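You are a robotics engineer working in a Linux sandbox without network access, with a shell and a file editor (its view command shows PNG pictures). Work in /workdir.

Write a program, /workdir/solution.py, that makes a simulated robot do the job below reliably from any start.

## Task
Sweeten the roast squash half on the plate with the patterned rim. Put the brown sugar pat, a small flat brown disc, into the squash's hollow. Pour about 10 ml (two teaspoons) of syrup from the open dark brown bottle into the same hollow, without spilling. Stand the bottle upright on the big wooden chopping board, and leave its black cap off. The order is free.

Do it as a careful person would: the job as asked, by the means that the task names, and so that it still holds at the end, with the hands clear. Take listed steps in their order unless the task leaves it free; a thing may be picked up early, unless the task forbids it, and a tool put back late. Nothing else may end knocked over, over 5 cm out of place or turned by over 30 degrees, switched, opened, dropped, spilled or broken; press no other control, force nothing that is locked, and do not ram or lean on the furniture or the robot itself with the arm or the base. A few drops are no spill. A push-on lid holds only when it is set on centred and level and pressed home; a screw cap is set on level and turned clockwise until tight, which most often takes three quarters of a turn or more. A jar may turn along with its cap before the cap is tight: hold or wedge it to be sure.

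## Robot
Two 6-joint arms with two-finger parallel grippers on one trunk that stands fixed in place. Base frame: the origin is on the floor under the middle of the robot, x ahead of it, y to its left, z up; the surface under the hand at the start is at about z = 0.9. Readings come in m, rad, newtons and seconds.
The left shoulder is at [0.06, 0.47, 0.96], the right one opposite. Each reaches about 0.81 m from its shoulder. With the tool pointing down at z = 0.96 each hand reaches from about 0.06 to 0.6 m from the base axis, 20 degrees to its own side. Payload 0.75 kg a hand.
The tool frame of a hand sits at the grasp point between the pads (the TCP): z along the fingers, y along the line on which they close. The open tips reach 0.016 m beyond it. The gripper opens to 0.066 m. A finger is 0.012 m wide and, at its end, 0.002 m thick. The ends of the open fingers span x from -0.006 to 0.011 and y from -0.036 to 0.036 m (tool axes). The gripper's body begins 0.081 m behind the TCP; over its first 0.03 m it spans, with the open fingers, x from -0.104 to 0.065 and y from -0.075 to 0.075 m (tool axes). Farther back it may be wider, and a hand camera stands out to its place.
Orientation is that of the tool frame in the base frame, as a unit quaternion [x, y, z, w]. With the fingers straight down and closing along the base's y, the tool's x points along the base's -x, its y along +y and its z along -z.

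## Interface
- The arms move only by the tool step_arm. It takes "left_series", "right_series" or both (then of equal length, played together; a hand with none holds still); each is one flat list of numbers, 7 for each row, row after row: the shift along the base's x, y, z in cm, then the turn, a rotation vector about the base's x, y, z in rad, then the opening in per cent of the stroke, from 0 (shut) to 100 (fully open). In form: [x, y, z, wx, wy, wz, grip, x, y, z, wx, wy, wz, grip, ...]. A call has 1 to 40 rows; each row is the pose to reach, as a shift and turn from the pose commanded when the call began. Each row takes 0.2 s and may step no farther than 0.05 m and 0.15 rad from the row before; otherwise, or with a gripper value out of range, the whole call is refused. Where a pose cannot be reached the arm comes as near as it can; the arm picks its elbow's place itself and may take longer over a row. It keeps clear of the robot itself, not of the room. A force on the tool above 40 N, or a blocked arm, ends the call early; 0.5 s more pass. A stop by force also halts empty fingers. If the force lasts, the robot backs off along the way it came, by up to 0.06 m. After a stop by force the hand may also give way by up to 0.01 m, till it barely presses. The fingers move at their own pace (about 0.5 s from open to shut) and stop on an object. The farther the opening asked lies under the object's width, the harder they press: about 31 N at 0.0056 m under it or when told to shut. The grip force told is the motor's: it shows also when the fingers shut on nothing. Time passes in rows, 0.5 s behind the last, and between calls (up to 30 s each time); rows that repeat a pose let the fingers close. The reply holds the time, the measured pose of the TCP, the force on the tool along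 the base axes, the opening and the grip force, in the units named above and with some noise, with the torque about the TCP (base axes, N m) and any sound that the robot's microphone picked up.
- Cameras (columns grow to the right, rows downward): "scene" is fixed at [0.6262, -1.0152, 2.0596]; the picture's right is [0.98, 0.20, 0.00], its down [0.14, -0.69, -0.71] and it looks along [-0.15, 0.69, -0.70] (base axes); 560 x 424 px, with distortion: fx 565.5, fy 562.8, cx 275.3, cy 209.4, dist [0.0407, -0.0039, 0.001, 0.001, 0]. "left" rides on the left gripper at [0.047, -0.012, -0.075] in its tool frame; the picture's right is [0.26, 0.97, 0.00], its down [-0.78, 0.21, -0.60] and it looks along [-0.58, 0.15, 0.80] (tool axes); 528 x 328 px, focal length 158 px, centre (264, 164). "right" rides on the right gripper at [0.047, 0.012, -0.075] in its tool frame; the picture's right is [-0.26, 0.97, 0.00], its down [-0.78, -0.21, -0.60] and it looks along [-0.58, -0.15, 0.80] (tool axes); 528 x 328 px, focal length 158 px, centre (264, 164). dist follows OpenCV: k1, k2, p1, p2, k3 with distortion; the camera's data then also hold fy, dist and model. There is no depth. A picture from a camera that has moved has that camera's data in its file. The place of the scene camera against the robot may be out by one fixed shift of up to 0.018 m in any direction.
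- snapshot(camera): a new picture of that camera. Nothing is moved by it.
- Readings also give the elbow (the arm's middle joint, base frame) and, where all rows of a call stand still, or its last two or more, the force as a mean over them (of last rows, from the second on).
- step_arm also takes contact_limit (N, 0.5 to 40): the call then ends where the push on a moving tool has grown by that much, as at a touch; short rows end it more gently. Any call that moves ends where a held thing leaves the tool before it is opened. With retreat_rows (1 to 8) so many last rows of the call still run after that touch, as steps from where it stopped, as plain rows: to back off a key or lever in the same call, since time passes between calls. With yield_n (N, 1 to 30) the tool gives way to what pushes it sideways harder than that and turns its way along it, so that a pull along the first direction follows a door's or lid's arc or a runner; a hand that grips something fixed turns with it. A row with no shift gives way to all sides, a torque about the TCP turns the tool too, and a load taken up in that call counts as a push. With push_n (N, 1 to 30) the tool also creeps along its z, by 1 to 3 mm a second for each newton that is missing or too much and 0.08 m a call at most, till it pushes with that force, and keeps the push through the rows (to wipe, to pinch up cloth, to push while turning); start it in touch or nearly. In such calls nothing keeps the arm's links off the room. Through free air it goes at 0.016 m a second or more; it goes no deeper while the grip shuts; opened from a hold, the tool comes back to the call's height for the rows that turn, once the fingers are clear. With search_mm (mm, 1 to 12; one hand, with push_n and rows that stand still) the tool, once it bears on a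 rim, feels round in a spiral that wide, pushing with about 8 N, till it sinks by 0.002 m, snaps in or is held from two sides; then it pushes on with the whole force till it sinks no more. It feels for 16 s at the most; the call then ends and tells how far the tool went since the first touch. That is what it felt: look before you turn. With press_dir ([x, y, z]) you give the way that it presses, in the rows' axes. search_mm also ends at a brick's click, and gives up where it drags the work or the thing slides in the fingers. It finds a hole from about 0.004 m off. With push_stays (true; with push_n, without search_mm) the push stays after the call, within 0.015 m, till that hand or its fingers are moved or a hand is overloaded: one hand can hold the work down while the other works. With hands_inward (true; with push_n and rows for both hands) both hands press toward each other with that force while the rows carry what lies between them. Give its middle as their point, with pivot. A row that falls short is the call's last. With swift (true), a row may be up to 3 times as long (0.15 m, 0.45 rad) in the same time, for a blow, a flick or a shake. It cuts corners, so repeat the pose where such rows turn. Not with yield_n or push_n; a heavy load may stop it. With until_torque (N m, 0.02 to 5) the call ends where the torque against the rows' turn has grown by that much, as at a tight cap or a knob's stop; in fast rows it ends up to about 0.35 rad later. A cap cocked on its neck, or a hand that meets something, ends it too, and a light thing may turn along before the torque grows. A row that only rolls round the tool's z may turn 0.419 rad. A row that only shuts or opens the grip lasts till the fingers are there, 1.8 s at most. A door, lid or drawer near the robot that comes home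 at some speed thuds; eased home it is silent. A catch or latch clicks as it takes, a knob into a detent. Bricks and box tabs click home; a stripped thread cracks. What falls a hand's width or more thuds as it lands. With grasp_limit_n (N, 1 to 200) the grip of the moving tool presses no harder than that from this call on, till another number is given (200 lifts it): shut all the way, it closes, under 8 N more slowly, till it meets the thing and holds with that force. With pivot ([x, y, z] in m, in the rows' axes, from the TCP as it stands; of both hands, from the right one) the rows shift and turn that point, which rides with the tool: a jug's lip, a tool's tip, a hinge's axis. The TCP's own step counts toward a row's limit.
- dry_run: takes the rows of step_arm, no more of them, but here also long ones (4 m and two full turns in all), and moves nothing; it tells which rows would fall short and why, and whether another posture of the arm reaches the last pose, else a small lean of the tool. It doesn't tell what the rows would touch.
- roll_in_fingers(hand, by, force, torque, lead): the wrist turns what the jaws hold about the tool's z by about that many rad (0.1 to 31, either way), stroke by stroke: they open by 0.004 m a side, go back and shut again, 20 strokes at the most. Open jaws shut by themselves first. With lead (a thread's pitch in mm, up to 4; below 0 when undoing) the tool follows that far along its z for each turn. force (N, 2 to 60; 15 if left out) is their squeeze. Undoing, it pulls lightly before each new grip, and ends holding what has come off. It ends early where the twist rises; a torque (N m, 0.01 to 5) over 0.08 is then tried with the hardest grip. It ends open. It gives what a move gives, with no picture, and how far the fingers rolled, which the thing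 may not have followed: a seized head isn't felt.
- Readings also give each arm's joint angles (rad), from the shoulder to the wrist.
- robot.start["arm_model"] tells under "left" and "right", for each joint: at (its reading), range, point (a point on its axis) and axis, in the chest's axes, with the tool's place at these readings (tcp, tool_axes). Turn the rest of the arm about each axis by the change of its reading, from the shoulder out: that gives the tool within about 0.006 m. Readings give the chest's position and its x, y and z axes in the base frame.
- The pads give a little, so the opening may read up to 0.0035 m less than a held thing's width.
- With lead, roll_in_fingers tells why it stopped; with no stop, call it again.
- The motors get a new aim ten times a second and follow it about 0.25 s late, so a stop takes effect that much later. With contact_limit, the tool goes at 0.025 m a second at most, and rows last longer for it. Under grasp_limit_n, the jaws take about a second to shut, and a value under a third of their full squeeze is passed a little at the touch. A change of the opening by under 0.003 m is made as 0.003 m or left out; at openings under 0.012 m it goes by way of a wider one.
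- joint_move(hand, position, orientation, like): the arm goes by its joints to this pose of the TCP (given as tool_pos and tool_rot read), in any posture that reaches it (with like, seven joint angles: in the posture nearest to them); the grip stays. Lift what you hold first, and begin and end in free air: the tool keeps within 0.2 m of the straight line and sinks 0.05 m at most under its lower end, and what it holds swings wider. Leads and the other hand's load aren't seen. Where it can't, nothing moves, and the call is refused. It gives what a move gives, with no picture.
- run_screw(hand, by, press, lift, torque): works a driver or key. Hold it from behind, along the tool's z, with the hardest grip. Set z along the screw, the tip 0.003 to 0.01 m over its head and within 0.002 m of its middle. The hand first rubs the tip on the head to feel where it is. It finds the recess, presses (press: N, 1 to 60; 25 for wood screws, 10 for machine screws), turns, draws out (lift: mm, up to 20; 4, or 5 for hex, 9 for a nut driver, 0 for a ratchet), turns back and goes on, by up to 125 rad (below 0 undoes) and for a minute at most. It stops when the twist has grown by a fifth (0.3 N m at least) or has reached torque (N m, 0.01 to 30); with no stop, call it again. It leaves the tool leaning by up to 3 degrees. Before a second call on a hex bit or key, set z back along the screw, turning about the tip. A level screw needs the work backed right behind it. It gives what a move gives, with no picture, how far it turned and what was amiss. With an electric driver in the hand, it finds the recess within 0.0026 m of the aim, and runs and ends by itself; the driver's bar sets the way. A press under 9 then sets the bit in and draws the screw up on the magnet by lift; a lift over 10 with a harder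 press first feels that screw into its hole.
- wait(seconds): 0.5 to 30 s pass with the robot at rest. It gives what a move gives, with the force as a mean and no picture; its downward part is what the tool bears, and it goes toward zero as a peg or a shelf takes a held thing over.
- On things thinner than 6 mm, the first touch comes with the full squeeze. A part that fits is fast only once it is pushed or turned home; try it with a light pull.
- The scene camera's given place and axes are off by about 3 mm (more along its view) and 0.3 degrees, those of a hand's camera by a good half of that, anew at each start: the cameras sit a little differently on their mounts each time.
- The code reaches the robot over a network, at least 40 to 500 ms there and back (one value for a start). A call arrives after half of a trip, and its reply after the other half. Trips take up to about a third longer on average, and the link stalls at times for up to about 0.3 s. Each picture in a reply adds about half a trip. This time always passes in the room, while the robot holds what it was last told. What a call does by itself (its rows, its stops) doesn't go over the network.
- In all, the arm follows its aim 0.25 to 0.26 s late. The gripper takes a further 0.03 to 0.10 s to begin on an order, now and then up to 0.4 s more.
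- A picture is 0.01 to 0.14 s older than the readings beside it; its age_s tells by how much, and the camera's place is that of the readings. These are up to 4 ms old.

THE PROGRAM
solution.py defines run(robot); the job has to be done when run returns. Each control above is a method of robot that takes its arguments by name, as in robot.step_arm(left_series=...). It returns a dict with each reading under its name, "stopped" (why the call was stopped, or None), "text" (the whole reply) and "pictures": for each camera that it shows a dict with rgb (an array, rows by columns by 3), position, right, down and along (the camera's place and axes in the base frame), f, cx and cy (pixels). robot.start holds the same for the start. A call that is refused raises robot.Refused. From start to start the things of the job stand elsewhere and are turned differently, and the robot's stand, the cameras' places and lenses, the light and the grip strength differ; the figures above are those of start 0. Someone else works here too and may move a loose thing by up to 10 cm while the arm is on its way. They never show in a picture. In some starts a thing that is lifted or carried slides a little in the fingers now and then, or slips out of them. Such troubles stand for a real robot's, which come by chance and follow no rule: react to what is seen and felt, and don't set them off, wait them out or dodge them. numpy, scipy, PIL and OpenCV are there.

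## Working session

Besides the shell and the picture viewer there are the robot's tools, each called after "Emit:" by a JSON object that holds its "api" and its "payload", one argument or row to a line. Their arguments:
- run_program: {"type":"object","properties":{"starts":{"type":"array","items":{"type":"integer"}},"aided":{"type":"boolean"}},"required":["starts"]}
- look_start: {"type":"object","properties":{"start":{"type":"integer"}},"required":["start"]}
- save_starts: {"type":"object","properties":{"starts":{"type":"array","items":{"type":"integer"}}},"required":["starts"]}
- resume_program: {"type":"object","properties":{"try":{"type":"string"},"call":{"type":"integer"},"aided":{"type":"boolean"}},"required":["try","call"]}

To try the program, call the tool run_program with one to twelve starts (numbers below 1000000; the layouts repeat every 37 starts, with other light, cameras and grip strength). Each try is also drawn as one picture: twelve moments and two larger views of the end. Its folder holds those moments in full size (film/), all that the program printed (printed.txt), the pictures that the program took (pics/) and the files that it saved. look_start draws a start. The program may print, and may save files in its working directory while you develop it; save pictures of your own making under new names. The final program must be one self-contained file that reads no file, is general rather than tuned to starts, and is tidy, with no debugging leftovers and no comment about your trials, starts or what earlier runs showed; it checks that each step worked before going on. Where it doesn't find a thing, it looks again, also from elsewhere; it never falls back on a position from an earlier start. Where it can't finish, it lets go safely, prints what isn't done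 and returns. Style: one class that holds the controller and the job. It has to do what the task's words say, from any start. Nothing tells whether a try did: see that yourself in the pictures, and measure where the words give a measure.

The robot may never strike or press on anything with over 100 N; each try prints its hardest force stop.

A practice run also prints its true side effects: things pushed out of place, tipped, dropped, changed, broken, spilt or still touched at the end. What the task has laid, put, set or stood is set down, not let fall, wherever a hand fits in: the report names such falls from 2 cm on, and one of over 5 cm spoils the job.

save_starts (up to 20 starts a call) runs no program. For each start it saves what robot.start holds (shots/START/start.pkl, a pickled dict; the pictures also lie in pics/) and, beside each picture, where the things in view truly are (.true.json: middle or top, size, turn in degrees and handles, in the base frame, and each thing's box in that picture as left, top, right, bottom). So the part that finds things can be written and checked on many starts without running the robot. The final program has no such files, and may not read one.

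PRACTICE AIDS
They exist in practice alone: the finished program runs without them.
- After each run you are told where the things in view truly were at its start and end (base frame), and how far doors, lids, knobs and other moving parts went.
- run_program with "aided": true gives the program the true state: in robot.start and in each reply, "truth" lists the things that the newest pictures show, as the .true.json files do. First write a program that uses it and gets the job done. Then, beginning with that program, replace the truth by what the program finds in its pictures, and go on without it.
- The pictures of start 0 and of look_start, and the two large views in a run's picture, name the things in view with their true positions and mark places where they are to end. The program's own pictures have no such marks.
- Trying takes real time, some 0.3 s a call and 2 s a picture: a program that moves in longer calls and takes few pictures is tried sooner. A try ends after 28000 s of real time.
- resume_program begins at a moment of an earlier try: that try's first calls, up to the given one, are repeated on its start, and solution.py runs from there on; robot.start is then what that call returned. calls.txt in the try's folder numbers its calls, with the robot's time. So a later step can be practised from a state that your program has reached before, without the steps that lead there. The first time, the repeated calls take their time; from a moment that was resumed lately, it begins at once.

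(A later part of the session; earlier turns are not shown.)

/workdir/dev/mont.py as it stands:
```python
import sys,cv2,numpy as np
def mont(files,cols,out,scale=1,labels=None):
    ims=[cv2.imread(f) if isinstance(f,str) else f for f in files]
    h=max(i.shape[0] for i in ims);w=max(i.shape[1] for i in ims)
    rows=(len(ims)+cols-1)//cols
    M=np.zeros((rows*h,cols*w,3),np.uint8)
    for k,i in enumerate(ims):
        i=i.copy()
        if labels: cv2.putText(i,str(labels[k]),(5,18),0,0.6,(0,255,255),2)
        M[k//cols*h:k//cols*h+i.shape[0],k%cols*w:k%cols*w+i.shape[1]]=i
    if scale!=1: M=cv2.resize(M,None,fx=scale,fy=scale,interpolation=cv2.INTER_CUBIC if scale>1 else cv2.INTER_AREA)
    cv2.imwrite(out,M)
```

View /workdir/dev/m0.png

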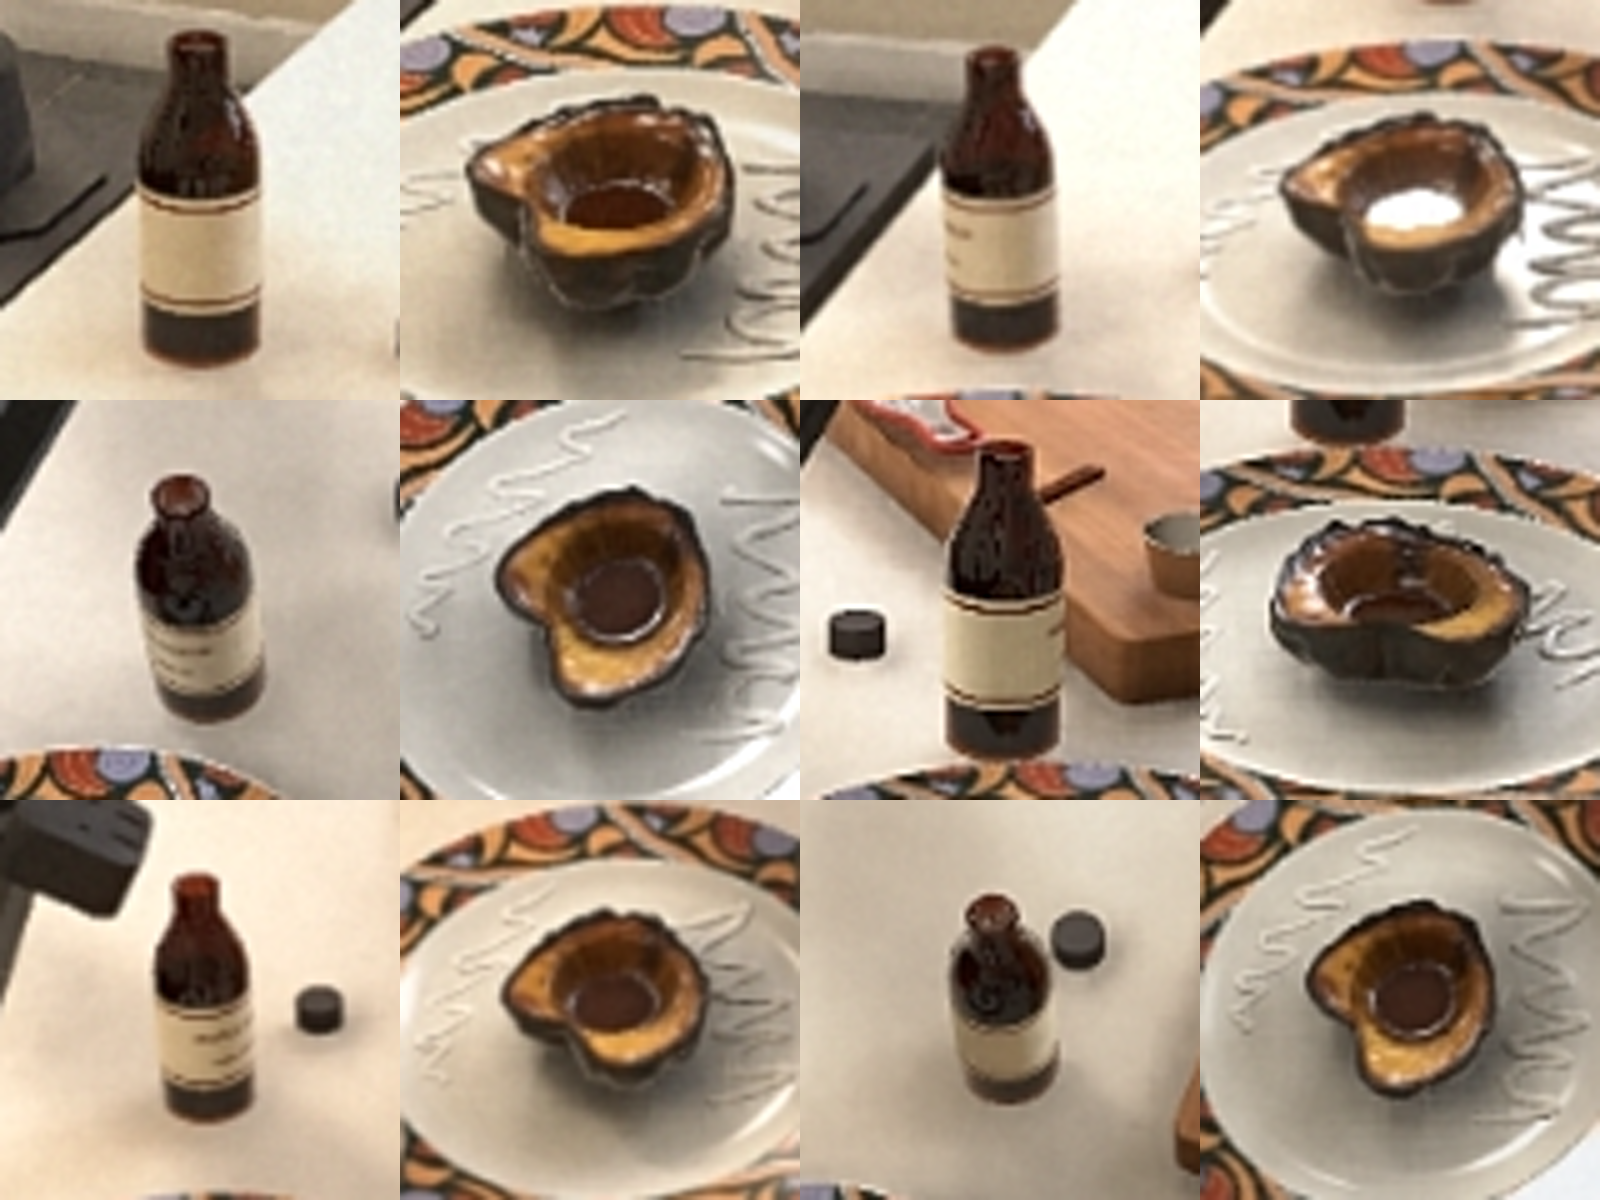

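View /workdir/dev/m1.png

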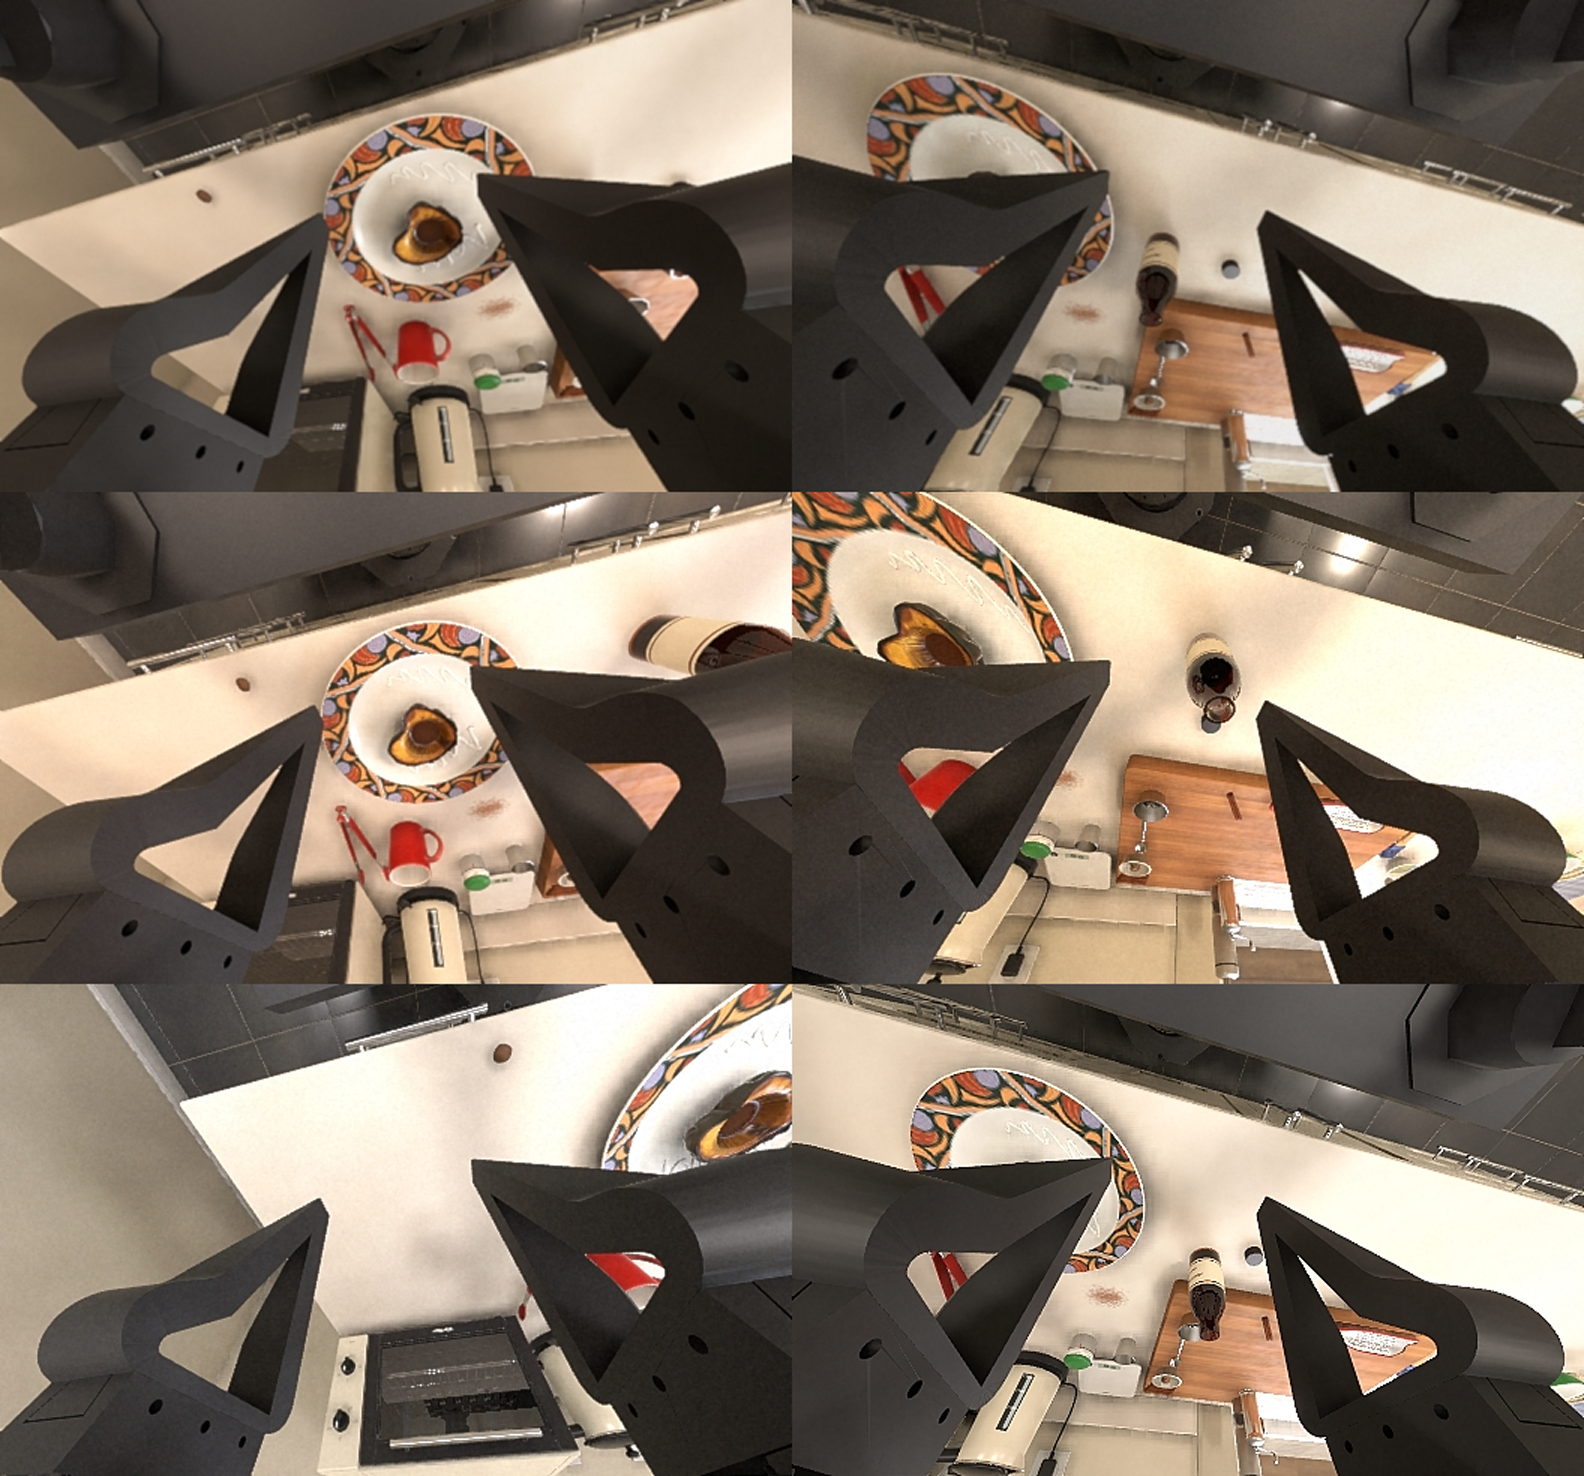

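```bash
cd /workdir; cat > solution.py <<'E'
import numpy as np, time, pprint
def run(robot):
    s=robot.start
    print(list(s.keys()))
    pprint.pprint(s.get('truth'),width=220)
    print([m for m in dir(robot) if not m.startswith('_')])
    t=time.time()
    r=robot.step_arm(left_series=[0,0,1,0,0,0,100, 0,0,2,0,0,0,100])
    print(time.time()-t, list(r.keys()), list(r['pictures'].keys()) if 'pictures' in r else None); print(r['text'])
    t=time.time()
    r=robot.snapshot(camera='left')
    print(time.time()-t, list(r.keys()), list(r['pictures'].keys())); print(r['text'])
    r=robot.dry_run(left_series=[10,0,0,0,0,0,100, 80,0,2,0,0,0,100])
    print(r)
    r=robot.wait(seconds=0.5)
    print(r['text'])
    r=robot.joint_move(hand='right',position=[0.3,-0.35,1.1],orientation=[0,1,0,0])
    print(r['text'])
    r=robot.step_arm(right_series=[0,0,0,0,0,0,100]*3)
    print(r['text'])
E
```

```text
(no output)
```

Emit:
{"api": "run_program", "payload": {
  "starts": [0],
  "aided": true
}}

```text
start 0: the program ran to its end; ended at 5 s after 6 calls; force stops 0; side effects: none; picture: runs/002_start0/film.png
truly, at the start (base frame, m): brown sugar pat middle [0.281, -0.401, 0.905], turned -172.0 degrees; squash top [0.41, -0.1, 0.919], turned -90.0 degrees; maple syrup bottle middle [0.435, 0.129, 0.975], turned -25.0 degrees; roast squash half middle [0.406, -0.107, 0.927], turned -90.0 degrees; butcher block board middle [0.774, 0.433, 0.919], turned -90.0 degrees; patterned plate middle [0.41, -0.1, 0.913], turned -90.0 degrees; syrup bottle cap middle [0.45, 0.25, 0.909], turned -90.0 degrees; steel vanilla cup middle [0.615, 0.182, 0.953], turned -90.0 degrees; mug middle [0.66, -0.16, 0.947], turned 110.0 degrees
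truly, at the end (base frame, m): brown sugar pat middle [0.281, -0.401, 0.905], turned -172.0 degrees; squash top [0.41, -0.1, 0.919], turned -90.0 degrees; maple syrup bottle middle [0.435, 0.129, 0.975], turned -25.0 degrees; roast squash half middle [0.406, -0.107, 0.927], turned -90.0 degrees; butcher block board middle [0.774, 0.433, 0.919], turned -90.0 degrees; patterned plate middle [0.41, -0.1, 0.913], turned -90.0 degrees; syrup bottle cap middle [0.45, 0.25, 0.909], turned -90.0 degrees; top baking cabinet drawer middle [0.477, -0.47, 0.779], slid to 0.0 (shut 0.0, open 0.475); steel vanilla cup middle [0.615, 0.182, 0.953], turned -90.0 degrees; tongs middle [0.686, -0.27, 0.915], turned 0.0 degrees; mug middle [0.66, -0.16, 0.947], turned 110.0 degrees
truly, parts that move: top baking cabinet drawer slides from 0 (shut) to 475 (open) mm: 0 at the start, 0 to 0 on the way, 0 at the end
re': [0.66, -0.16, 0.947], 'size': [0.116, 0.078, 0.095], 'yaw': 110.0, 'tilt': 0, 'foot_top_z': [0.9, 0.995], 'handles': [[0.642, -0.11, 0.955]]}], 'pictures': {}}
t: 2.3
left_tool_pos: [0.2587, 0.1305, 1.1698]
left_tool_rot: [0.0, 1.0, 0.0, 0.0]
left_force: [-7.7, 16.0, -14.3]
left_mean force: [-8.35, 15.91, -14.59]
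left_moment: [-0.34, -0.09, -0.08]
left_gripper_width: 0.066
left_grasp_force: 0.0
left_joint angles: [1.042, 0.218, 0.0, 0.908, 0.0, 2.018, 1.04]
left_elbow: [0.122, 0.3639, 1.2402]
right_tool_pos: [0.2701, -0.1075, 1.1438]
right_tool_rot: [0.0, 1.0, -0.005, -0.003]
right_force: [6.1, 10.8, 10.7]
right_mean force: [6.76, 10.91, 10.64]
right_moment: [-0.25, 0.25, 0.04]
right_gripper_width: 0.066
right_grasp_force: 0.1
right_joint angles: [1.045, 0.293, 0.0, 0.888, 0.0, 1.972, 1.045]
right_elbow: [0.1319, -0.3451, 1.23]
chest position: [0.0001, 0.0, 0.9602]
chest axes: [[1.0, 0.0, 0.0], [0.0, 1.0, 0.0], [0.0, 0.0, 1.0]]
t: 4.0
left_tool_pos: [0.2588, 0.1301, 1.1697]
left_tool_rot: [0.001, 1.0, 0.0, 0.0]
left_force: [-7.6, 13.7, -11.9]
left_moment: [-0.32, -0.08, -0.06]
left_gripper_width: 0.066
left_grasp_force: 0.0
left_joint angles: [1.042, 0.218, 0.0, 0.906, 0.0, 2.018, 1.04]
left_elbow: [0.122, 0.3639, 1.2402]
right_tool_pos: [0.3026, -0.3478, 1.0952]
right_tool_rot: [0.001, 1.0, -0.004, -0.01]
right_force: [10.2, 7.0, 8.1]
right_moment: [-0.2, 0.27, -0.04]
right_gripper_width: 0.066
right_grasp_force: 0.1
right_joint angles: [0.466, -0.271, 0.0, 1.742, 0.0, 1.693, 0.468]
right_elbow: [0.0401, -0.4799, 1.2649]
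chest position: [0.0001, 0.0, 0.9602]
chest axes: [[1.0, 0.0, 0.0], [0.0, 1.0, 0.0], [0.0, 0.0, 1.0]]
t: 5.2
left_tool_pos: [0.2588, 0.13, 1.1698]
left_tool_rot: [0.001, 1.0, 0.0, 0.0]
left_force: [-6.2, 12.0, -11.2]
left_mean force: [-6.97, 12.97, -11.63]
left_moment: [-0.31, -0.07, -0.07]
left_gripper_width: 0.066
left_grasp_force: 0.0
left_joint angles: [1.042, 0.218, 0.0, 0.906, 0.0, 2.018, 1.04]
left_elbow: [0.122, 0.3639, 1.2402]
right_tool_pos: [0.302, -0.3483, 1.0938]
right_tool_rot: [0.001, 1.0, -0.005, -0.01]
right_force: [10.3, 6.5, 8.0]
right_mean force: [11.12, 6.33, 8.78]
right_moment: [-0.19, 0.29, -0.04]
right_gripper_width: 0.066
right_grasp_force: 0.0
right_joint angles: [0.466, -0.272, 0.0, 1.747, 0.0, 1.689, 0.466]
right_elbow: [0.039, -0.48, 1.265]
right joints allow a turn about the tool's z of: [2.443, -3.491]
chest position: [0.0001, 0.0, 0.9602]
chest axes: [[1.0, 0.0, 0.0], [0.0, 1.0, 0.0], [0.0, 0.0, 1.0]]
```

```bash
cd /workdir; ls -R runs/002_start0 | head -40; head -c 6000 runs/002_start0/printed.txt; cat runs/002_start0/calls.txt
```

```text
runs/002_start0:
calls.txt
film
film.png
pics
printed.txt
solution.py

runs/002_start0/film:
00_0s.png
01_0s.png
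02_0s.png
03_5s.png
04_5s.png
05_5s.png
06_5s.png
07_5s.png
08_5s.png
09_5s.png
10_5s.png
11_5s.png

runs/002_start0/pics:
000_left.json
000_left.png
000_right.json
000_right.png
000_scene.json
000_scene.png
002_left.json
002_left.png
['stopped', 'text', 't', 'left_tool_pos', 'left_tool_rot', 'left_force', 'left_moment', 'left_gripper_width', 'left_grasp_force', 'left_joint angles', 'left_elbow', 'right_tool_pos', 'right_tool_rot', 'right_force', 'right_moment', 'right_gripper_width', 'right_grasp_force', 'right_joint angles', 'right_elbow', 'chest position', 'chest axes', 'truth', 'pictures', 'arm_model']
[{'centre': [0.281, -0.401, 0.905], 'foot_top_z': [0.9, 0.909], 'name': 'brown sugar pat', 'size': [0.021, 0.018, 0.009], 'tilt': 0, 'yaw': -172.0},
 {'name': 'squash', 'size': [0.032, 0.032], 'top': [0.41, -0.1, 0.919], 'yaw': -90.0},
 {'centre': [0.435, 0.129, 0.975], 'foot_top_z': [0.9, 1.05], 'name': 'maple syrup bottle', 'size': [0.056, 0.056, 0.15], 'tilt': 0, 'yaw': -25.0},
 {'centre': [0.406, -0.107, 0.927], 'foot_top_z': [0.907, 0.947], 'name': 'roast squash half', 'size': [0.105, 0.101, 0.04], 'tilt': 0, 'yaw': -90.0},
 {'centre': [0.774, 0.433, 0.919], 'foot_top_z': [0.9, 0.938], 'name': 'butcher block board', 'size': [0.61, 0.456, 0.038], 'tilt': 0, 'yaw': -90.0},
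 {'centre': [0.41, -0.1, 0.913], 'foot_top_z': [0.9, 0.926], 'name': 'patterned plate', 'size': [0.306, 0.306, 0.026], 'tilt': 0, 'yaw': -90.0},
 {'centre': [0.45, 0.25, 0.909], 'foot_top_z': [0.9, 0.917], 'name': 'syrup bottle cap', 'size': [0.034, 0.034, 0.018], 'tilt': 0, 'yaw': -90.0},
 {'centre': [0.615, 0.182, 0.953], 'foot_top_z': [0.938, 0.969], 'name': 'steel vanilla cup', 'size': [0.061, 0.059, 0.031], 'tilt': 0, 'yaw': -90.0},
 {'centre': [0.66, -0.16, 0.947], 'foot_top_z': [0.9, 0.995], 'handles': [[0.642, -0.11, 0.955]], 'name': 'mug', 'size': [0.116, 0.078, 0.095], 'tilt': 0, 'yaw': 110.0}]
['Refused', 'start']
1.1702914237976074 ['stopped', 'text', 't', 'left_tool_pos', 'left_tool_rot', 'left_force', 'left_moment', 'left_gripper_width', 'left_grasp_force', 'left_joint angles', 'left_elbow', 'right_tool_pos', 'right_tool_rot', 'right_force', 'right_moment', 'right_gripper_width', 'right_grasp_force', 'right_joint angles', 'right_elbow', "left joints allow a turn about the tool's z of", 'chest position', 'chest axes', 'truth', 'pictures'] []
t: 1.0
left_tool_pos: [0.2587, 0.1306, 1.1693]
left_tool_rot: [0.0, 1.0, 0.0, 0.0]
left_force: [-7.9, 16.3, -14.9]
left_moment: [-0.31, -0.09, -0.06]
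left_gripper_width: 0.066
left_grasp_force: 0.0
left_joint angles: [1.04, 0.216, 0.0, 0.911, 0.0, 2.016, 1.04]
left_elbow: [0.122, 0.3639, 1.2402]
right_tool_pos: [0.2702, -0.1075, 1.144]
right_tool_rot: [0.0, 1.0, -0.005, -0.003]
right_force: [6.8, 10.7, 11.5]
right_moment: [-0.29, 0.24, 0.02]
right_gripper_width: 0.066
right_grasp_force: 0.0
right_joint angles: [1.045, 0.293, 0.0, 0.887, 0.0, 1.972, 1.045]
right_elbow: [0.1319, -0.3451, 1.23]
left joints allow a turn about the tool's z of: [4.014, -1.92]
chest position: [0.0001, 0.0, 0.9602]
chest axes: [[1.0, 0.0, 0.0], [0.0, 1.0, 0.0], [0.0, 0.0, 1.0]]
1.3717427253723145 ['stopped', 'text', 'taken', 'truth', 'pictures'] ['left']
taken
{'stopped': None, 'text': 'left hand would fall short: row 1, 2 (row 1: joint 5 at its end (1 is at the shoulder); short by 0.018 m and 0.0 rad; no clear posture reaches the last pose from here)', 'left hand would fall short': 'row 1, 2 (row 1: joint 5 at its end (1 is at the shoulder); short by 0.018 m and 0.0 rad; no clear posture reaches the last pose from here)', 'truth': [{'name': 'brown sugar pat', 'centre': [0.281, -0.401, 0.905], 'size': [0.021, 0.018, 0.009], 'yaw': -172.0, 'tilt': 0, 'foot_top_z': [0.9, 0.909]}, {'name': 'squash', 'top': [0.41, -0.1, 0.919], 'size': [0.032, 0.032], 'yaw': -90.0}, {'name': 'maple syrup bottle', 'centre': [0.435, 0.129, 0.975], 'size': [0.056, 0.056, 0.15], 'yaw': -25.0, 'tilt': 0, 'foot_top_z': [0.9, 1.05]}, {'name': 'roast squash half', 'centre': [0.406, -0.107, 0.927], 'size': [0.105, 0.101, 0.04], 'yaw': -90.0, 'tilt': 0, 'foot_top_z': [0.907, 0.947]}, {'name': 'butcher block board', 'centre': [0.774, 0.433, 0.919], 'size': [0.61, 0.456, 0.038], 'yaw': -90.0, 'tilt': 0, 'foot_top_z': [0.9, 0.938]}, {'name': 'patterned plate', 'centre': [0.41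, -0.1, 0.913], 'size': [0.306, 0.306, 0.026], 'yaw': -90.0, 'tilt': 0, 'foot_top_z': [0.9, 0.926]}, {'name': 'syrup bottle cap', 'centre': [0.45, 0.25, 0.909], 'size': [0.034, 0.034, 0.018], 'yaw': -90.0, 'tilt': 0, 'foot_top_z': [0.9, 0.917]}, {'name': 'steel vanilla cup', 'centre': [0.615, 0.182, 0.953], 'size': [0.061, 0.059, 0.031], 'yaw': -90.0, 'tilt': 0, 'foot_top_z': [0.938, 0.969]}, {'name': 'mug', 'centre': [0.66, -0.16, 0.947], 'size': [0.116, 0.078, 0.095], 'yaw': 110.0, 'tilt': 0, 'foot_top_z': [0.9, 0.995], 'handles': [[0.642, -0.11, 0.955]]}], 'pictures': {}}
t: 2.3
left_tool_pos: [0.2587, 0.1305, 1.1698]
left_tool_rot: [0.0, 1.0, 0.0, 0.0]
left_force: [-7.7, 16.0, -14.3]
left_mean force: [-8.35, 15.91, -14.59]
left_moment: [-0.34, -0.09, -0.08]
left_gripper_width: 0.066
left_grasp_force: 0.0
left_joint angles: [1.042, 0.218, 0.0, 0.908, 0.0, 2.018, 1.04]
left_elbow: [0.122, 0.3639, 1.2402]
right_tool_pos: [0.2701, -0.1075, 1.1438]
right_tool_rot: [0.0, 1.0, -0.005, -0.003]
right_force: [6.1, 10.8, 10.7]
right_mean force: [6.76, 10.91, 10.64]
right_moment: [-0.25, 0.25, 0.04]
right_gripper_width: 0.066
right_grasp_force: 0.1
right_joint angles: [1.045, 0.293, 0.0, 0.888, 0.0, 1.972, 1.045]
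right_elbow: [0.1319, -0.3451, 1.23]
chest position: [0.0001, 0.0, 0.9602]
chest axes: [[1.0, 0.0, 0.0], [0.0, 1.0, 0.0], [0.0, 0.0, 1.0]]
t: 4.0
left_tool_pos: [0.2588, 0.1301, 1.1697]
left_tool_rot: [0.001, 1.0, 0.0, 0.0]
left_force: [-7.6, 13.7, -11.9]
left_moment: [-0.32, -0.08, -0.06]
left_gripper_width: 0.066
left_grasp_force: 0.0
left_joint angles: [1.042, 0.218, 0.0, 0.906, 0.0, 2.018, 1.04]
left_elbow: [0.122, 0.3639, 1.2402]
right_tool_pos: [0.3026, -0.3478, 1.0952]
right_tool_rot: [0.001, 1.0, -0.004, -0.01]
right_force: [10.2, 7.0, 8.1]
right_moment: [-0.2, 0.27, -0.04]
right_gripper_width: 0.066
right_grasp_force: 0.1
right_joint angles: [0.466, -0.271, 0.0, 1.742, 0.1 1.0 s step_arm
2 1.1 s snapshot
3 1.2 s dry_run
4 2.3 s wait
5 4.0 s joint_move
6 5.2 s step_arm
```

View /workdir/runs/002_start0/film.png

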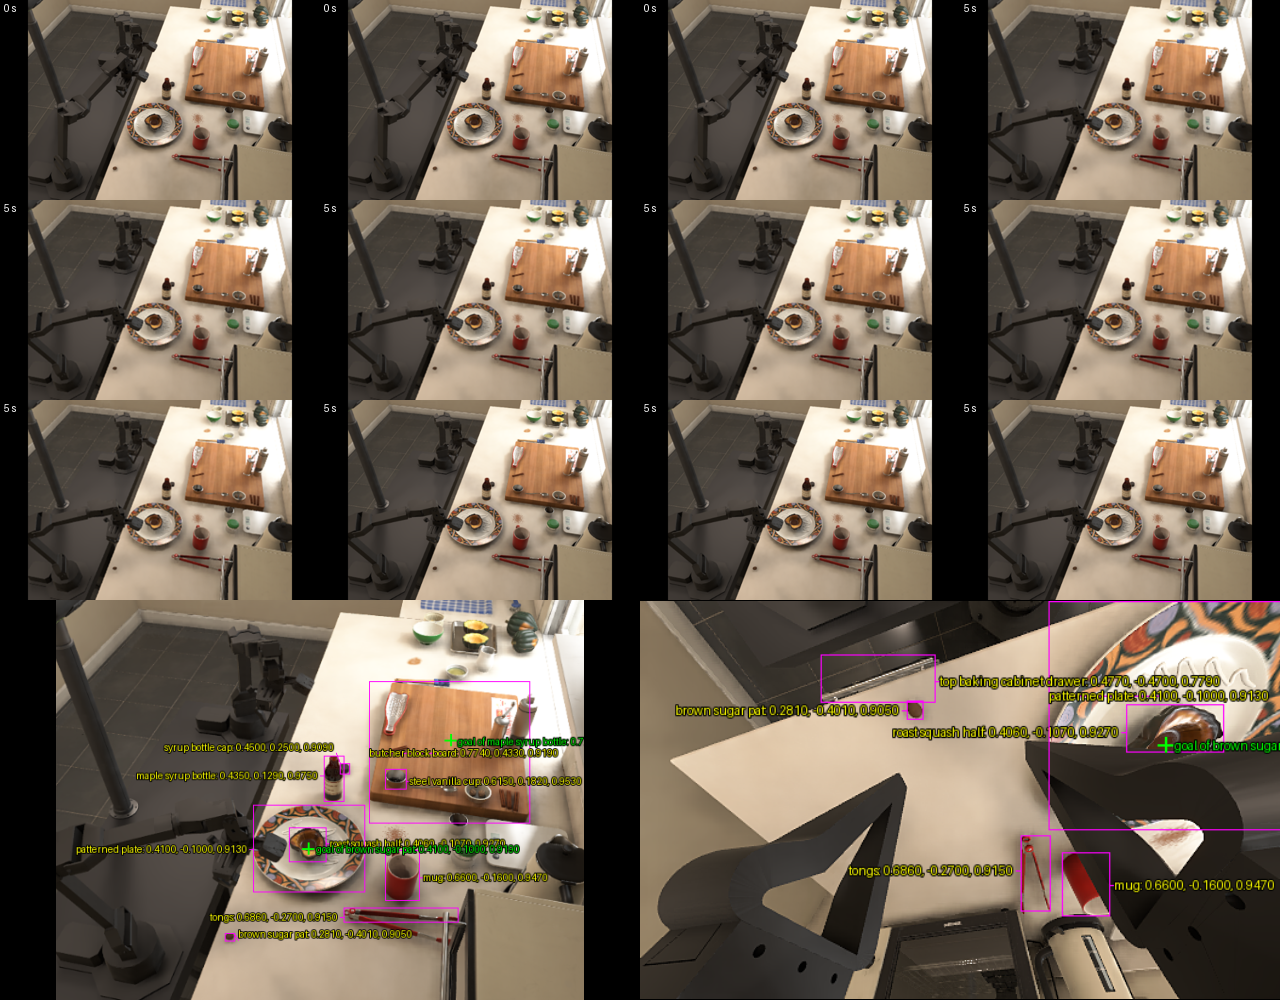

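```bash
cd /workdir; cat > dev/base.py <<'E'
import numpy as np, cv2, pickle
from scipy.spatial.transform import Rotation as Rot
SH={'left':np.array([0.06,0.47,0.96]),'right':np.array([0.06,-0.47,0.96])}
D=np.radians
def frame(hand,p,pitch,roll):
    a=np.arctan2(p[1]-SH[hand][1],p[0]-SH[hand][0]); c,s=np.cos(a),np.sin(a)
    z=np.array([np.cos(pitch)*c,np.cos(pitch)*s,-np.sin(pitch)]); y=np.array([-s,c,0]); x=np.cross(y,z)
    return np.c_[x,y,z]@Rot.from_rotvec([0,0,roll]).as_matrix()
class Ex:
    def __init__(s,robot):
        s.r=robot; s.last=robot.start; s.cmd={}; s.grip={'left':100,'right':100}; s.log=[]
        for h in SH: s.cmd[h]=s.read(h)
    def read(s,h):
        return np.array(s.last[h+'_tool_pos']),Rot.from_quat(s.last[h+'_tool_rot']).as_matrix()
    def truth(s,n):
        for t in s.last['truth']:
            if t['name']==n: return t
    def jm(s,h,p,pitch,roll):
        p=np.array(p,float);R=frame(h,p,pitch,roll)
        s.last=s.r.joint_move(hand=h,position=list(p),orientation=list(Rot.from_matrix(R).as_quat())); s.cmd[h]=(p,R); s.rep(h,'jm')
    def params(s,h,pose=None):
        p,R=pose or s.cmd[h]; R0=frame(h,p,0,0); z=R0.T@R[:,2]; pitch=np.arctan2(z[0],z[2]); M=frame(h,p,pitch,0).T@R
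        return p,pitch,np.arctan2(M[1,0],M[0,0])
    def play(s,h,poses,**kw):
        for i in range(0,len(poses),40):
            p0,R0=s.cmd[h]; rows=[]
            for p,R in poses[i:i+40]: rows+=list((p-p0)*100)+list(Rot.from_matrix(R@R0.T).as_rotvec())+[s.grip[h]]
            s.last=s.r.step_arm(**{h+'_series':[float(v) for v in rows]},**kw); s.cmd[h]=poses[i:i+40][-1]
            if s.last['stopped']: print('STOP',s.last['stopped']); s.cmd[h]=s.read(h); break
    def go(s,h,p,pitch,roll,v=0.03,w=0.12,hold=1,**kw):
        p=np.array(p,float);p0,a0,r0=s.params(h)
        ang=Rot.from_matrix(frame(h,p,pitch,roll)@s.cmd[h][1].T).magnitude()
        n=int(max(np.linalg.norm(p-p0)/v,ang/w*1.2,0))+1
        P=[(p0+(p-p0)*t,frame(h,p0+(p-p0)*t,a0+(pitch-a0)*t,r0+(roll-r0)*t)) for t in np.arange(1,n+1)/n]
        s.play(h,P+P[-1:]*hold,**kw); s.rep(h,'go')
    def rep(s,h,tag):
        p,R=s.read(h);c,Rc=s.cmd[h]
        print(tag,h,'t',s.last['t'],'cmd',c.round(4),'err mm',((p-c)*1e3).round(1),'deg',np.degrees(Rot.from_matrix(R@Rc.T).as_rotvec()).round(1),'F',s.last[h+'_force'],'w',s.last[h+'_gripper_width'],s.last[h+'_grasp_force'],'q',s.last[h+'_joint angles'])
    def snap(s,c,tag=''):
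        r=s.r.snapshot(camera=c); pic=r['pictures'][c]
        s.log.append(dict(tag=tag,cam=c,pic=pic,last={k:v for k,v in s.last.items() if k not in('pictures','text')},truth=r.get('truth')))
        return pic
    def save(s): pickle.dump(s.log,open('log.pkl','wb'))
E
cat dev/base.py > solution.py; cat >> solution.py <<'E'
def run(robot):
    e=Ex(robot)
    sq=np.array(e.truth('squash')['top']); b=np.array(e.truth('maple syrup bottle')['centre']); pat=np.array(e.truth('brown sugar pat')['centre'])
    try:
        e.jm('left',[0.28,0.33,1.15],D(45),0)
        u=b-SH['left'];u[2]=0;u/=np.linalg.norm(u)
        e.snap('left','l0')
        e.go('left',b-0.12*u+[0,0,0.06],D(25),0); e.snap('left','l1')
        e.go('left',b-0.08*u+[0,0,0.01],D(15),0); e.snap('left','l2')
        e.go('left',b-0.05*u+[0,0,0.0],D(15),0); e.snap('left','l3')
        e.jm('right',sq+[-0.05,-0.05,0.2],D(90),0); e.snap('right','r0')
        e.go('right',sq+[0,0,0.12],D(90),0); e.snap('right','r1')
        e.go('right',sq+[0,0,0.06],D(90),0); e.snap('right','r2')
        e.go('right',sq+[-0.03,-0.03,0.08],D(60),0); e.snap('right','r3')
        e.go('right',sq+[-0.04,-0.04,0.07],D(45),D(180)*0); e.snap('right','r4')
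        e.snap('scene','s')
        e.go('right',sq+[-0.1,-0.1,0.15],D(90),0); e.snap('right','r5')
        e.go('right',pat+[0,0,0.12],D(90),0); e.snap('right','r6')
        e.go('right',pat+[0,0,0.045],D(90),0); e.snap('right','r7')
    finally: e.save()
E
```

```text
(no output)
```

Emit:
{"api": "run_program", "payload": {
  "starts": [0,1],
  "aided": true
}}

```text
start 0: the program ran to its end; ended at 22 s after 25 calls; force stops 0; side effects: none; picture: runs/003_start0/film.png
truly, at the start (base frame, m): brown sugar pat middle [0.281, -0.401, 0.905], turned -172.0 degrees; squash top [0.41, -0.1, 0.919], turned -90.0 degrees; maple syrup bottle middle [0.435, 0.129, 0.975], turned -25.0 degrees; roast squash half middle [0.406, -0.107, 0.927], turned -90.0 degrees; butcher block board middle [0.774, 0.433, 0.919], turned -90.0 degrees; patterned plate middle [0.41, -0.1, 0.913], turned -90.0 degrees; syrup bottle cap middle [0.45, 0.25, 0.909], turned -90.0 degrees; steel vanilla cup middle [0.615, 0.182, 0.953], turned -90.0 degrees; mug middle [0.66, -0.16, 0.947], turned 110.0 degrees
truly, at the end (base frame, m): brown sugar pat middle [0.281, -0.401, 0.905], turned -172.0 degrees; squash top [0.41, -0.1, 0.919], turned -90.0 degrees; maple syrup bottle middle [0.435, 0.129, 0.975], turned -25.0 degrees; roast squash half middle [0.406, -0.107, 0.927], turned -90.0 degrees; butcher block board middle [0.774, 0.433, 0.919], turned -90.0 degrees; syrup bottle cap middle [0.45, 0.25, 0.909], turned -90.0 degrees; steel vanilla cup middle [0.615, 0.182, 0.953], turned -90.0 degrees; cinnamon stick middle [0.603, 0.337, 0.942], turned -148.0 degrees; top baking cabinet drawer middle [0.477, -0.47, 0.779], slid to 0.0 (shut 0.0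, open 0.475); patterned plate middle [0.41, -0.1, 0.913], turned -90.0 degrees; tasting spoon middle [0.73, 0.178, 0.945], turned 3.0 degrees; second baking cabinet drawer middle [0.477, -0.47, 0.635], slid to 0.0 (shut 0.0, open 0.475); spice grater middle [0.576, 0.525, 0.947], turned -93.0 degrees; steel peppercorn cup middle [0.805, 0.06, 0.923], turned -90.0 degrees; tongs middle [0.686, -0.27, 0.915], turned 0.0 degrees; mug middle [0.66, -0.16, 0.947], turned 110.0 degrees
truly, parts that move: dial turns from 0 (shut) to 355 (open) degrees: 0 at the start, 0 to 0 on the way, 0 at the end; top baking cabinet drawer slides from 0 (shut) to 475 (open) mm: 0 at the start, 0 to 0 on the way, 0 at the end; second baking cabinet drawer slides from 0 (shut) to 475 (open) mm: 0 at the start, 0 to 0 on the way, 0 at the end
jm left t 2.0 cmd [0.28 0.33 1.15] err mm [ 1.4 -2.1 -4.9] deg [ 0.5  1.1 -0.1] F [6.2, -5.6, 8.2] w 0.066 0.0 q [0.569, -0.77, 0.0, 2.096, 0.002, 1.051, 0.002]
go left t 4.1 cmd [0.3462 0.2097 1.035 ] err mm [ 1.2  1.5 -1.2] deg [0.  0.1 0.4] F [-0.5, 0.4, 7.5] w 0.066 0.1 q [0.735, -0.389, 0.0, 2.45, 0.028, -0.051, -0.026]
go left t 5.8 cmd [0.3758 0.1828 0.985 ] err mm [-0.9 -0.4 -1.2] deg [ 0.3  0.3 -0.3] F [-1.3, -1.0, 7.6] w 0.066 0.1 q [0.738, -0.073, 0.0, 2.501, -0.009, -0.585, 0.005]
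go left t 7.2 cmd [0.398  0.1626 0.975 ] err mm [-1.8  2.4 -6.2] deg [ 0.8  0.7 -0.1] F [-7.6, 8.4, 4.4] w 0.066 0.1 q [0.735, 0.044, 0.0, 2.414, -0.007, -0.606, 0.003]
jm right t 8.8 cmd [ 0.36  -0.15   1.119] err mm [-1.   1.2 -1.1] deg [-0.3  0.2 -0.3] F [2.4, 4.3, 9.2] w 0.066 0.1 q [0.822, 0.337, 0.0, 0.916, -0.002, 1.897, 0.009]
go right t 10.6 cmd [ 0.41  -0.1    1.039] err mm [-2.1 -1.  -7.3] deg [-1.1  0.8  0.1] F [-18.6, -20.4, -10.4] w 0.066 0.1 q [0.817, 0.593, 0.0, 0.791, -0.003, 1.782, 0.0]
go right t 12.1 cmd [ 0.41  -0.1    0.979] err mm [ -0.4   0.1 -17.3] deg [-1.5  1.2 -0. ] F [13.6, 14.8, 4.0] w 0.066 0.0 q [0.815, 0.592, 0.0, 1.026, -0.003, 1.559, 0.0]
go right t 14.2 cmd [ 0.38  -0.13   0.999] err mm [  0.    0.2 -16.9] deg [-1.6  1.6 -0.2] F [12.2, 13.2, 3.0] w 0.066 0.1 q [0.817, 0.099, 0.0, 1.787, -0.005, 0.773, 0.007]
go right t 15.7 cmd [ 0.37  -0.14   0.989] err mm [ -0.1   0.8 -14.3] deg [-1.7  1.7  0.1] F [10.2, 12.3, 0.1] w 0.066 0.1 q [0.815, -0.023, 0.0, 2.077, 0.012, 0.344, -0.016]
go right t 18.4 cmd [ 0.31  -0.2    1.069] err mm [-0.9 -2.3 -5.1] deg [-0.6  0.2 -0.2] F [-10.8, -12.4, -8.8] w 0.066 0.1 q [0.822, 0.028, 0.0, 1.525, -0.003, 1.6, 0.002]
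go right t 20.7 cmd [ 0.281 -0.401  1.025] err mm [ 0.1  1.9 -4.8] deg [-0.6  1.1  0.4] F [11.4, 5.1, 6.1] w 0.066 0.1 q [0.312, -0.396, 0.0, 2.1, -0.003, 1.461, 0.003]
go right t 22.2 cmd [ 0.281 -0.401  0.95 ] err mm [-0.4  0.5  1.1] deg [-0.2 -0.   0.2] F [0.4, 1.8, 7.4] w 0.066 0.1 q [0.309, -0.351, 0.0, 2.302, -0.003, 1.19, 0.003]

start 1: the program ran to its end; ended at 23 s after 25 calls; force stops 0; side effects: none; picture: runs/003_start1/film.png
truly, at the start (base frame, m): brown sugar pat middle [0.285, -0.331, 0.905], turned -13.0 degrees; squash top [0.41, -0.1, 0.919], turned -90.0 degrees; maple syrup bottle middle [0.35, 0.217, 0.975], turned 178.0 degrees; roast squash half middle [0.406, -0.107, 0.927], turned -90.0 degrees; butcher block board middle [0.774, 0.433, 0.919], turned -90.0 degrees; patterned plate middle [0.41, -0.1, 0.913], turned -90.0 degrees; syrup bottle cap middle [0.45, 0.25, 0.909], turned -90.0 degrees; steel vanilla cup middle [0.615, 0.182, 0.953], turned -90.0 degrees; cinnamon stick middle [0.603, 0.337, 0.942], turned -148.0 degrees
truly, at the end (base frame, m): brown sugar pat middle [0.285, -0.331, 0.905], turned -13.0 degrees; squash top [0.41, -0.1, 0.919], turned -90.0 degrees; maple syrup bottle middle [0.35, 0.217, 0.975], turned 178.0 degrees; roast squash half middle [0.406, -0.107, 0.927], turned -90.0 degrees; butcher block board middle [0.774, 0.433, 0.919], turned -90.0 degrees; syrup bottle cap middle [0.45, 0.25, 0.909], turned -90.0 degrees; patterned plate middle [0.41, -0.1, 0.913], turned -90.0 degrees; top baking cabinet drawer middle [0.477, -0.47, 0.779], slid to 0.0 (shut 0.0, open 0.475); cinnamon stick middle [0.603, 0.337, 0.942], turned -148.0 degrees; steel vanilla cup middle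 [0.615, 0.182, 0.953], turned -90.0 degrees; spice grater middle [0.577, 0.525, 0.947], turned -93.0 degrees; second baking cabinet drawer middle [0.477, -0.47, 0.635], slid to 0.0 (shut 0.0, open 0.475); tongs middle [0.686, -0.271, 0.915], turned 0.0 degrees; mug middle [0.66, -0.16, 0.947], turned 110.0 degrees
truly, parts that move: dial turns from 0 (shut) to 355 (open) degrees: 0 at the start, 0 to 0 on the way, 0 at the end; top baking cabinet drawer slides from 0 (shut) to 475 (open) mm: 0 at the start, 0 to 0 on the way, 0 at the end; second baking cabinet drawer slides from 0 (shut) to 475 (open) mm: 0 at the start, 0 to 0 on the way, 0 at the end
jm left t 1.9 cmd [0.28 0.33 1.15] err mm [ 0.7 -1.4 -3.2] deg [ 0.7  1.2 -0.1] F [3.2, -4.9, 8.4] w 0.0659 0.1 q [0.569, -0.77, 0.0, 2.091, 0.0, 1.061, 0.002]
go left t 4.0 cmd [0.2596 0.2959 1.035 ] err mm [ 1.4  2.1 -3.4] deg [ 0.5  0.6 -0.1] F [1.9, -2.1, 6.7] w 0.0659 0.0 q [0.686, -0.944, 0.0, 2.735, 0.129, 0.234, -0.141]
go left t 5.6 cmd [0.2897 0.2696 0.985 ] err mm [-0.   1.6  0.1] deg [0.3 0.2 0.1] F [-1.2, -0.4, 10.9] w 0.0659 0.0 q [0.707, -0.539, 0.0, 2.887, -0.023, -0.51, 0.014]
go left t 7.2 cmd [0.3123 0.2499 0.975 ] err mm [-2.7  2.5 -4.2] deg [0.6 0.7 0.2] F [-6.3, 8.4, 5.3] w 0.0659 0.1 q [0.719, -0.347, 0.0, 2.824, 0.007, -0.627, -0.003]
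jm right t 9.0 cmd [ 0.36  -0.15   1.119] err mm [-2.4 -0.1 -5.4] deg [-0.9  0.7 -0.3] F [-11.2, -11.6, -8.5] w 0.0659 0.1 q [0.822, 0.335, 0.0, 0.932, -0.002, 1.897, 0.01]
go right t 10.9 cmd [ 0.41  -0.1    1.039] err mm [-5.2 -1.8 -7.3] deg [-1.2  1.   0.2] F [-17.0, -18.3, -9.0] w 0.0659 0.1 q [0.819, 0.585, 0.0, 0.806, -0.002, 1.78, 0.002]
go right t 12.5 cmd [ 0.41  -0.1    0.979] err mm [ -1.6  -0.1 -12. ] deg [-1.2  1.   0.1] F [11.3, 12.8, 5.0] w 0.0659 0.1 q [0.815, 0.579, 0.0, 1.03, -0.002, 1.562, 0.0]
go right t 14.8 cmd [ 0.38  -0.13   0.999] err mm [ -0.3   1.  -16.4] deg [-1.8  1.5 -0. ] F [11.9, 13.1, 1.7] w 0.0659 0.1 q [0.82, 0.101, 0.0, 1.784, -0.005, 0.773, 0.005]
go right t 16.4 cmd [ 0.37  -0.14   0.989] err mm [ -0.2   0.9 -15. ] deg [-1.6  1.6  0. ] F [8.8, 11.9, 0.1] w 0.0659 0.0 q [0.819, -0.023, 0.0, 2.08, 0.003, 0.34, -0.003]
go right t 19.3 cmd [ 0.31  -0.2    1.069] err mm [-2.7 -1.9 -5.3] deg [-0.7  0.6  0.1] F [-10.1, -10.9, -8.8] w 0.0659 0.0 q [0.827, 0.028, 0.0, 1.525, -0.002, 1.604, 0.0]
go right t 21.4 cmd [ 0.285 -0.331  1.025] err mm [-0.3  0.3 -5.4] deg [-1.   1.3  0.1] F [10.9, 7.1, 4.6] w 0.0659 0.1 q [0.557, -0.283, 0.0, 2.005, -0.002, 1.447, 0.002]
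go right t 23.1 cmd [ 0.285 -0.331  0.95 ] err mm [-0.6 -0.4  2.9] deg [-0.2  0.2  0.1] F [0.9, 1.8, 6.9] w 0.0659 0.0 q [0.555, -0.241, 0.0, 2.197, -0.002, 1.189, 0.0]
```

```bash
cd /workdir; ls runs/003_start0; python3 -c "
import sys; sys.path.insert(0,'dev')
from mont import *
import pickle
L=pickle.load(open('runs/003_start0/log.pkl','rb'))
mont([l['pic']['rgb'][:,:,::-1] for l in L if l['cam']!='scene'],3,'dev/m0.png',labels=[l['tag'] for l in L if l['cam']!='scene'])
"
```

```text
calls.txt
film
film.png
log.pkl
pics
printed.txt
solution.py
```

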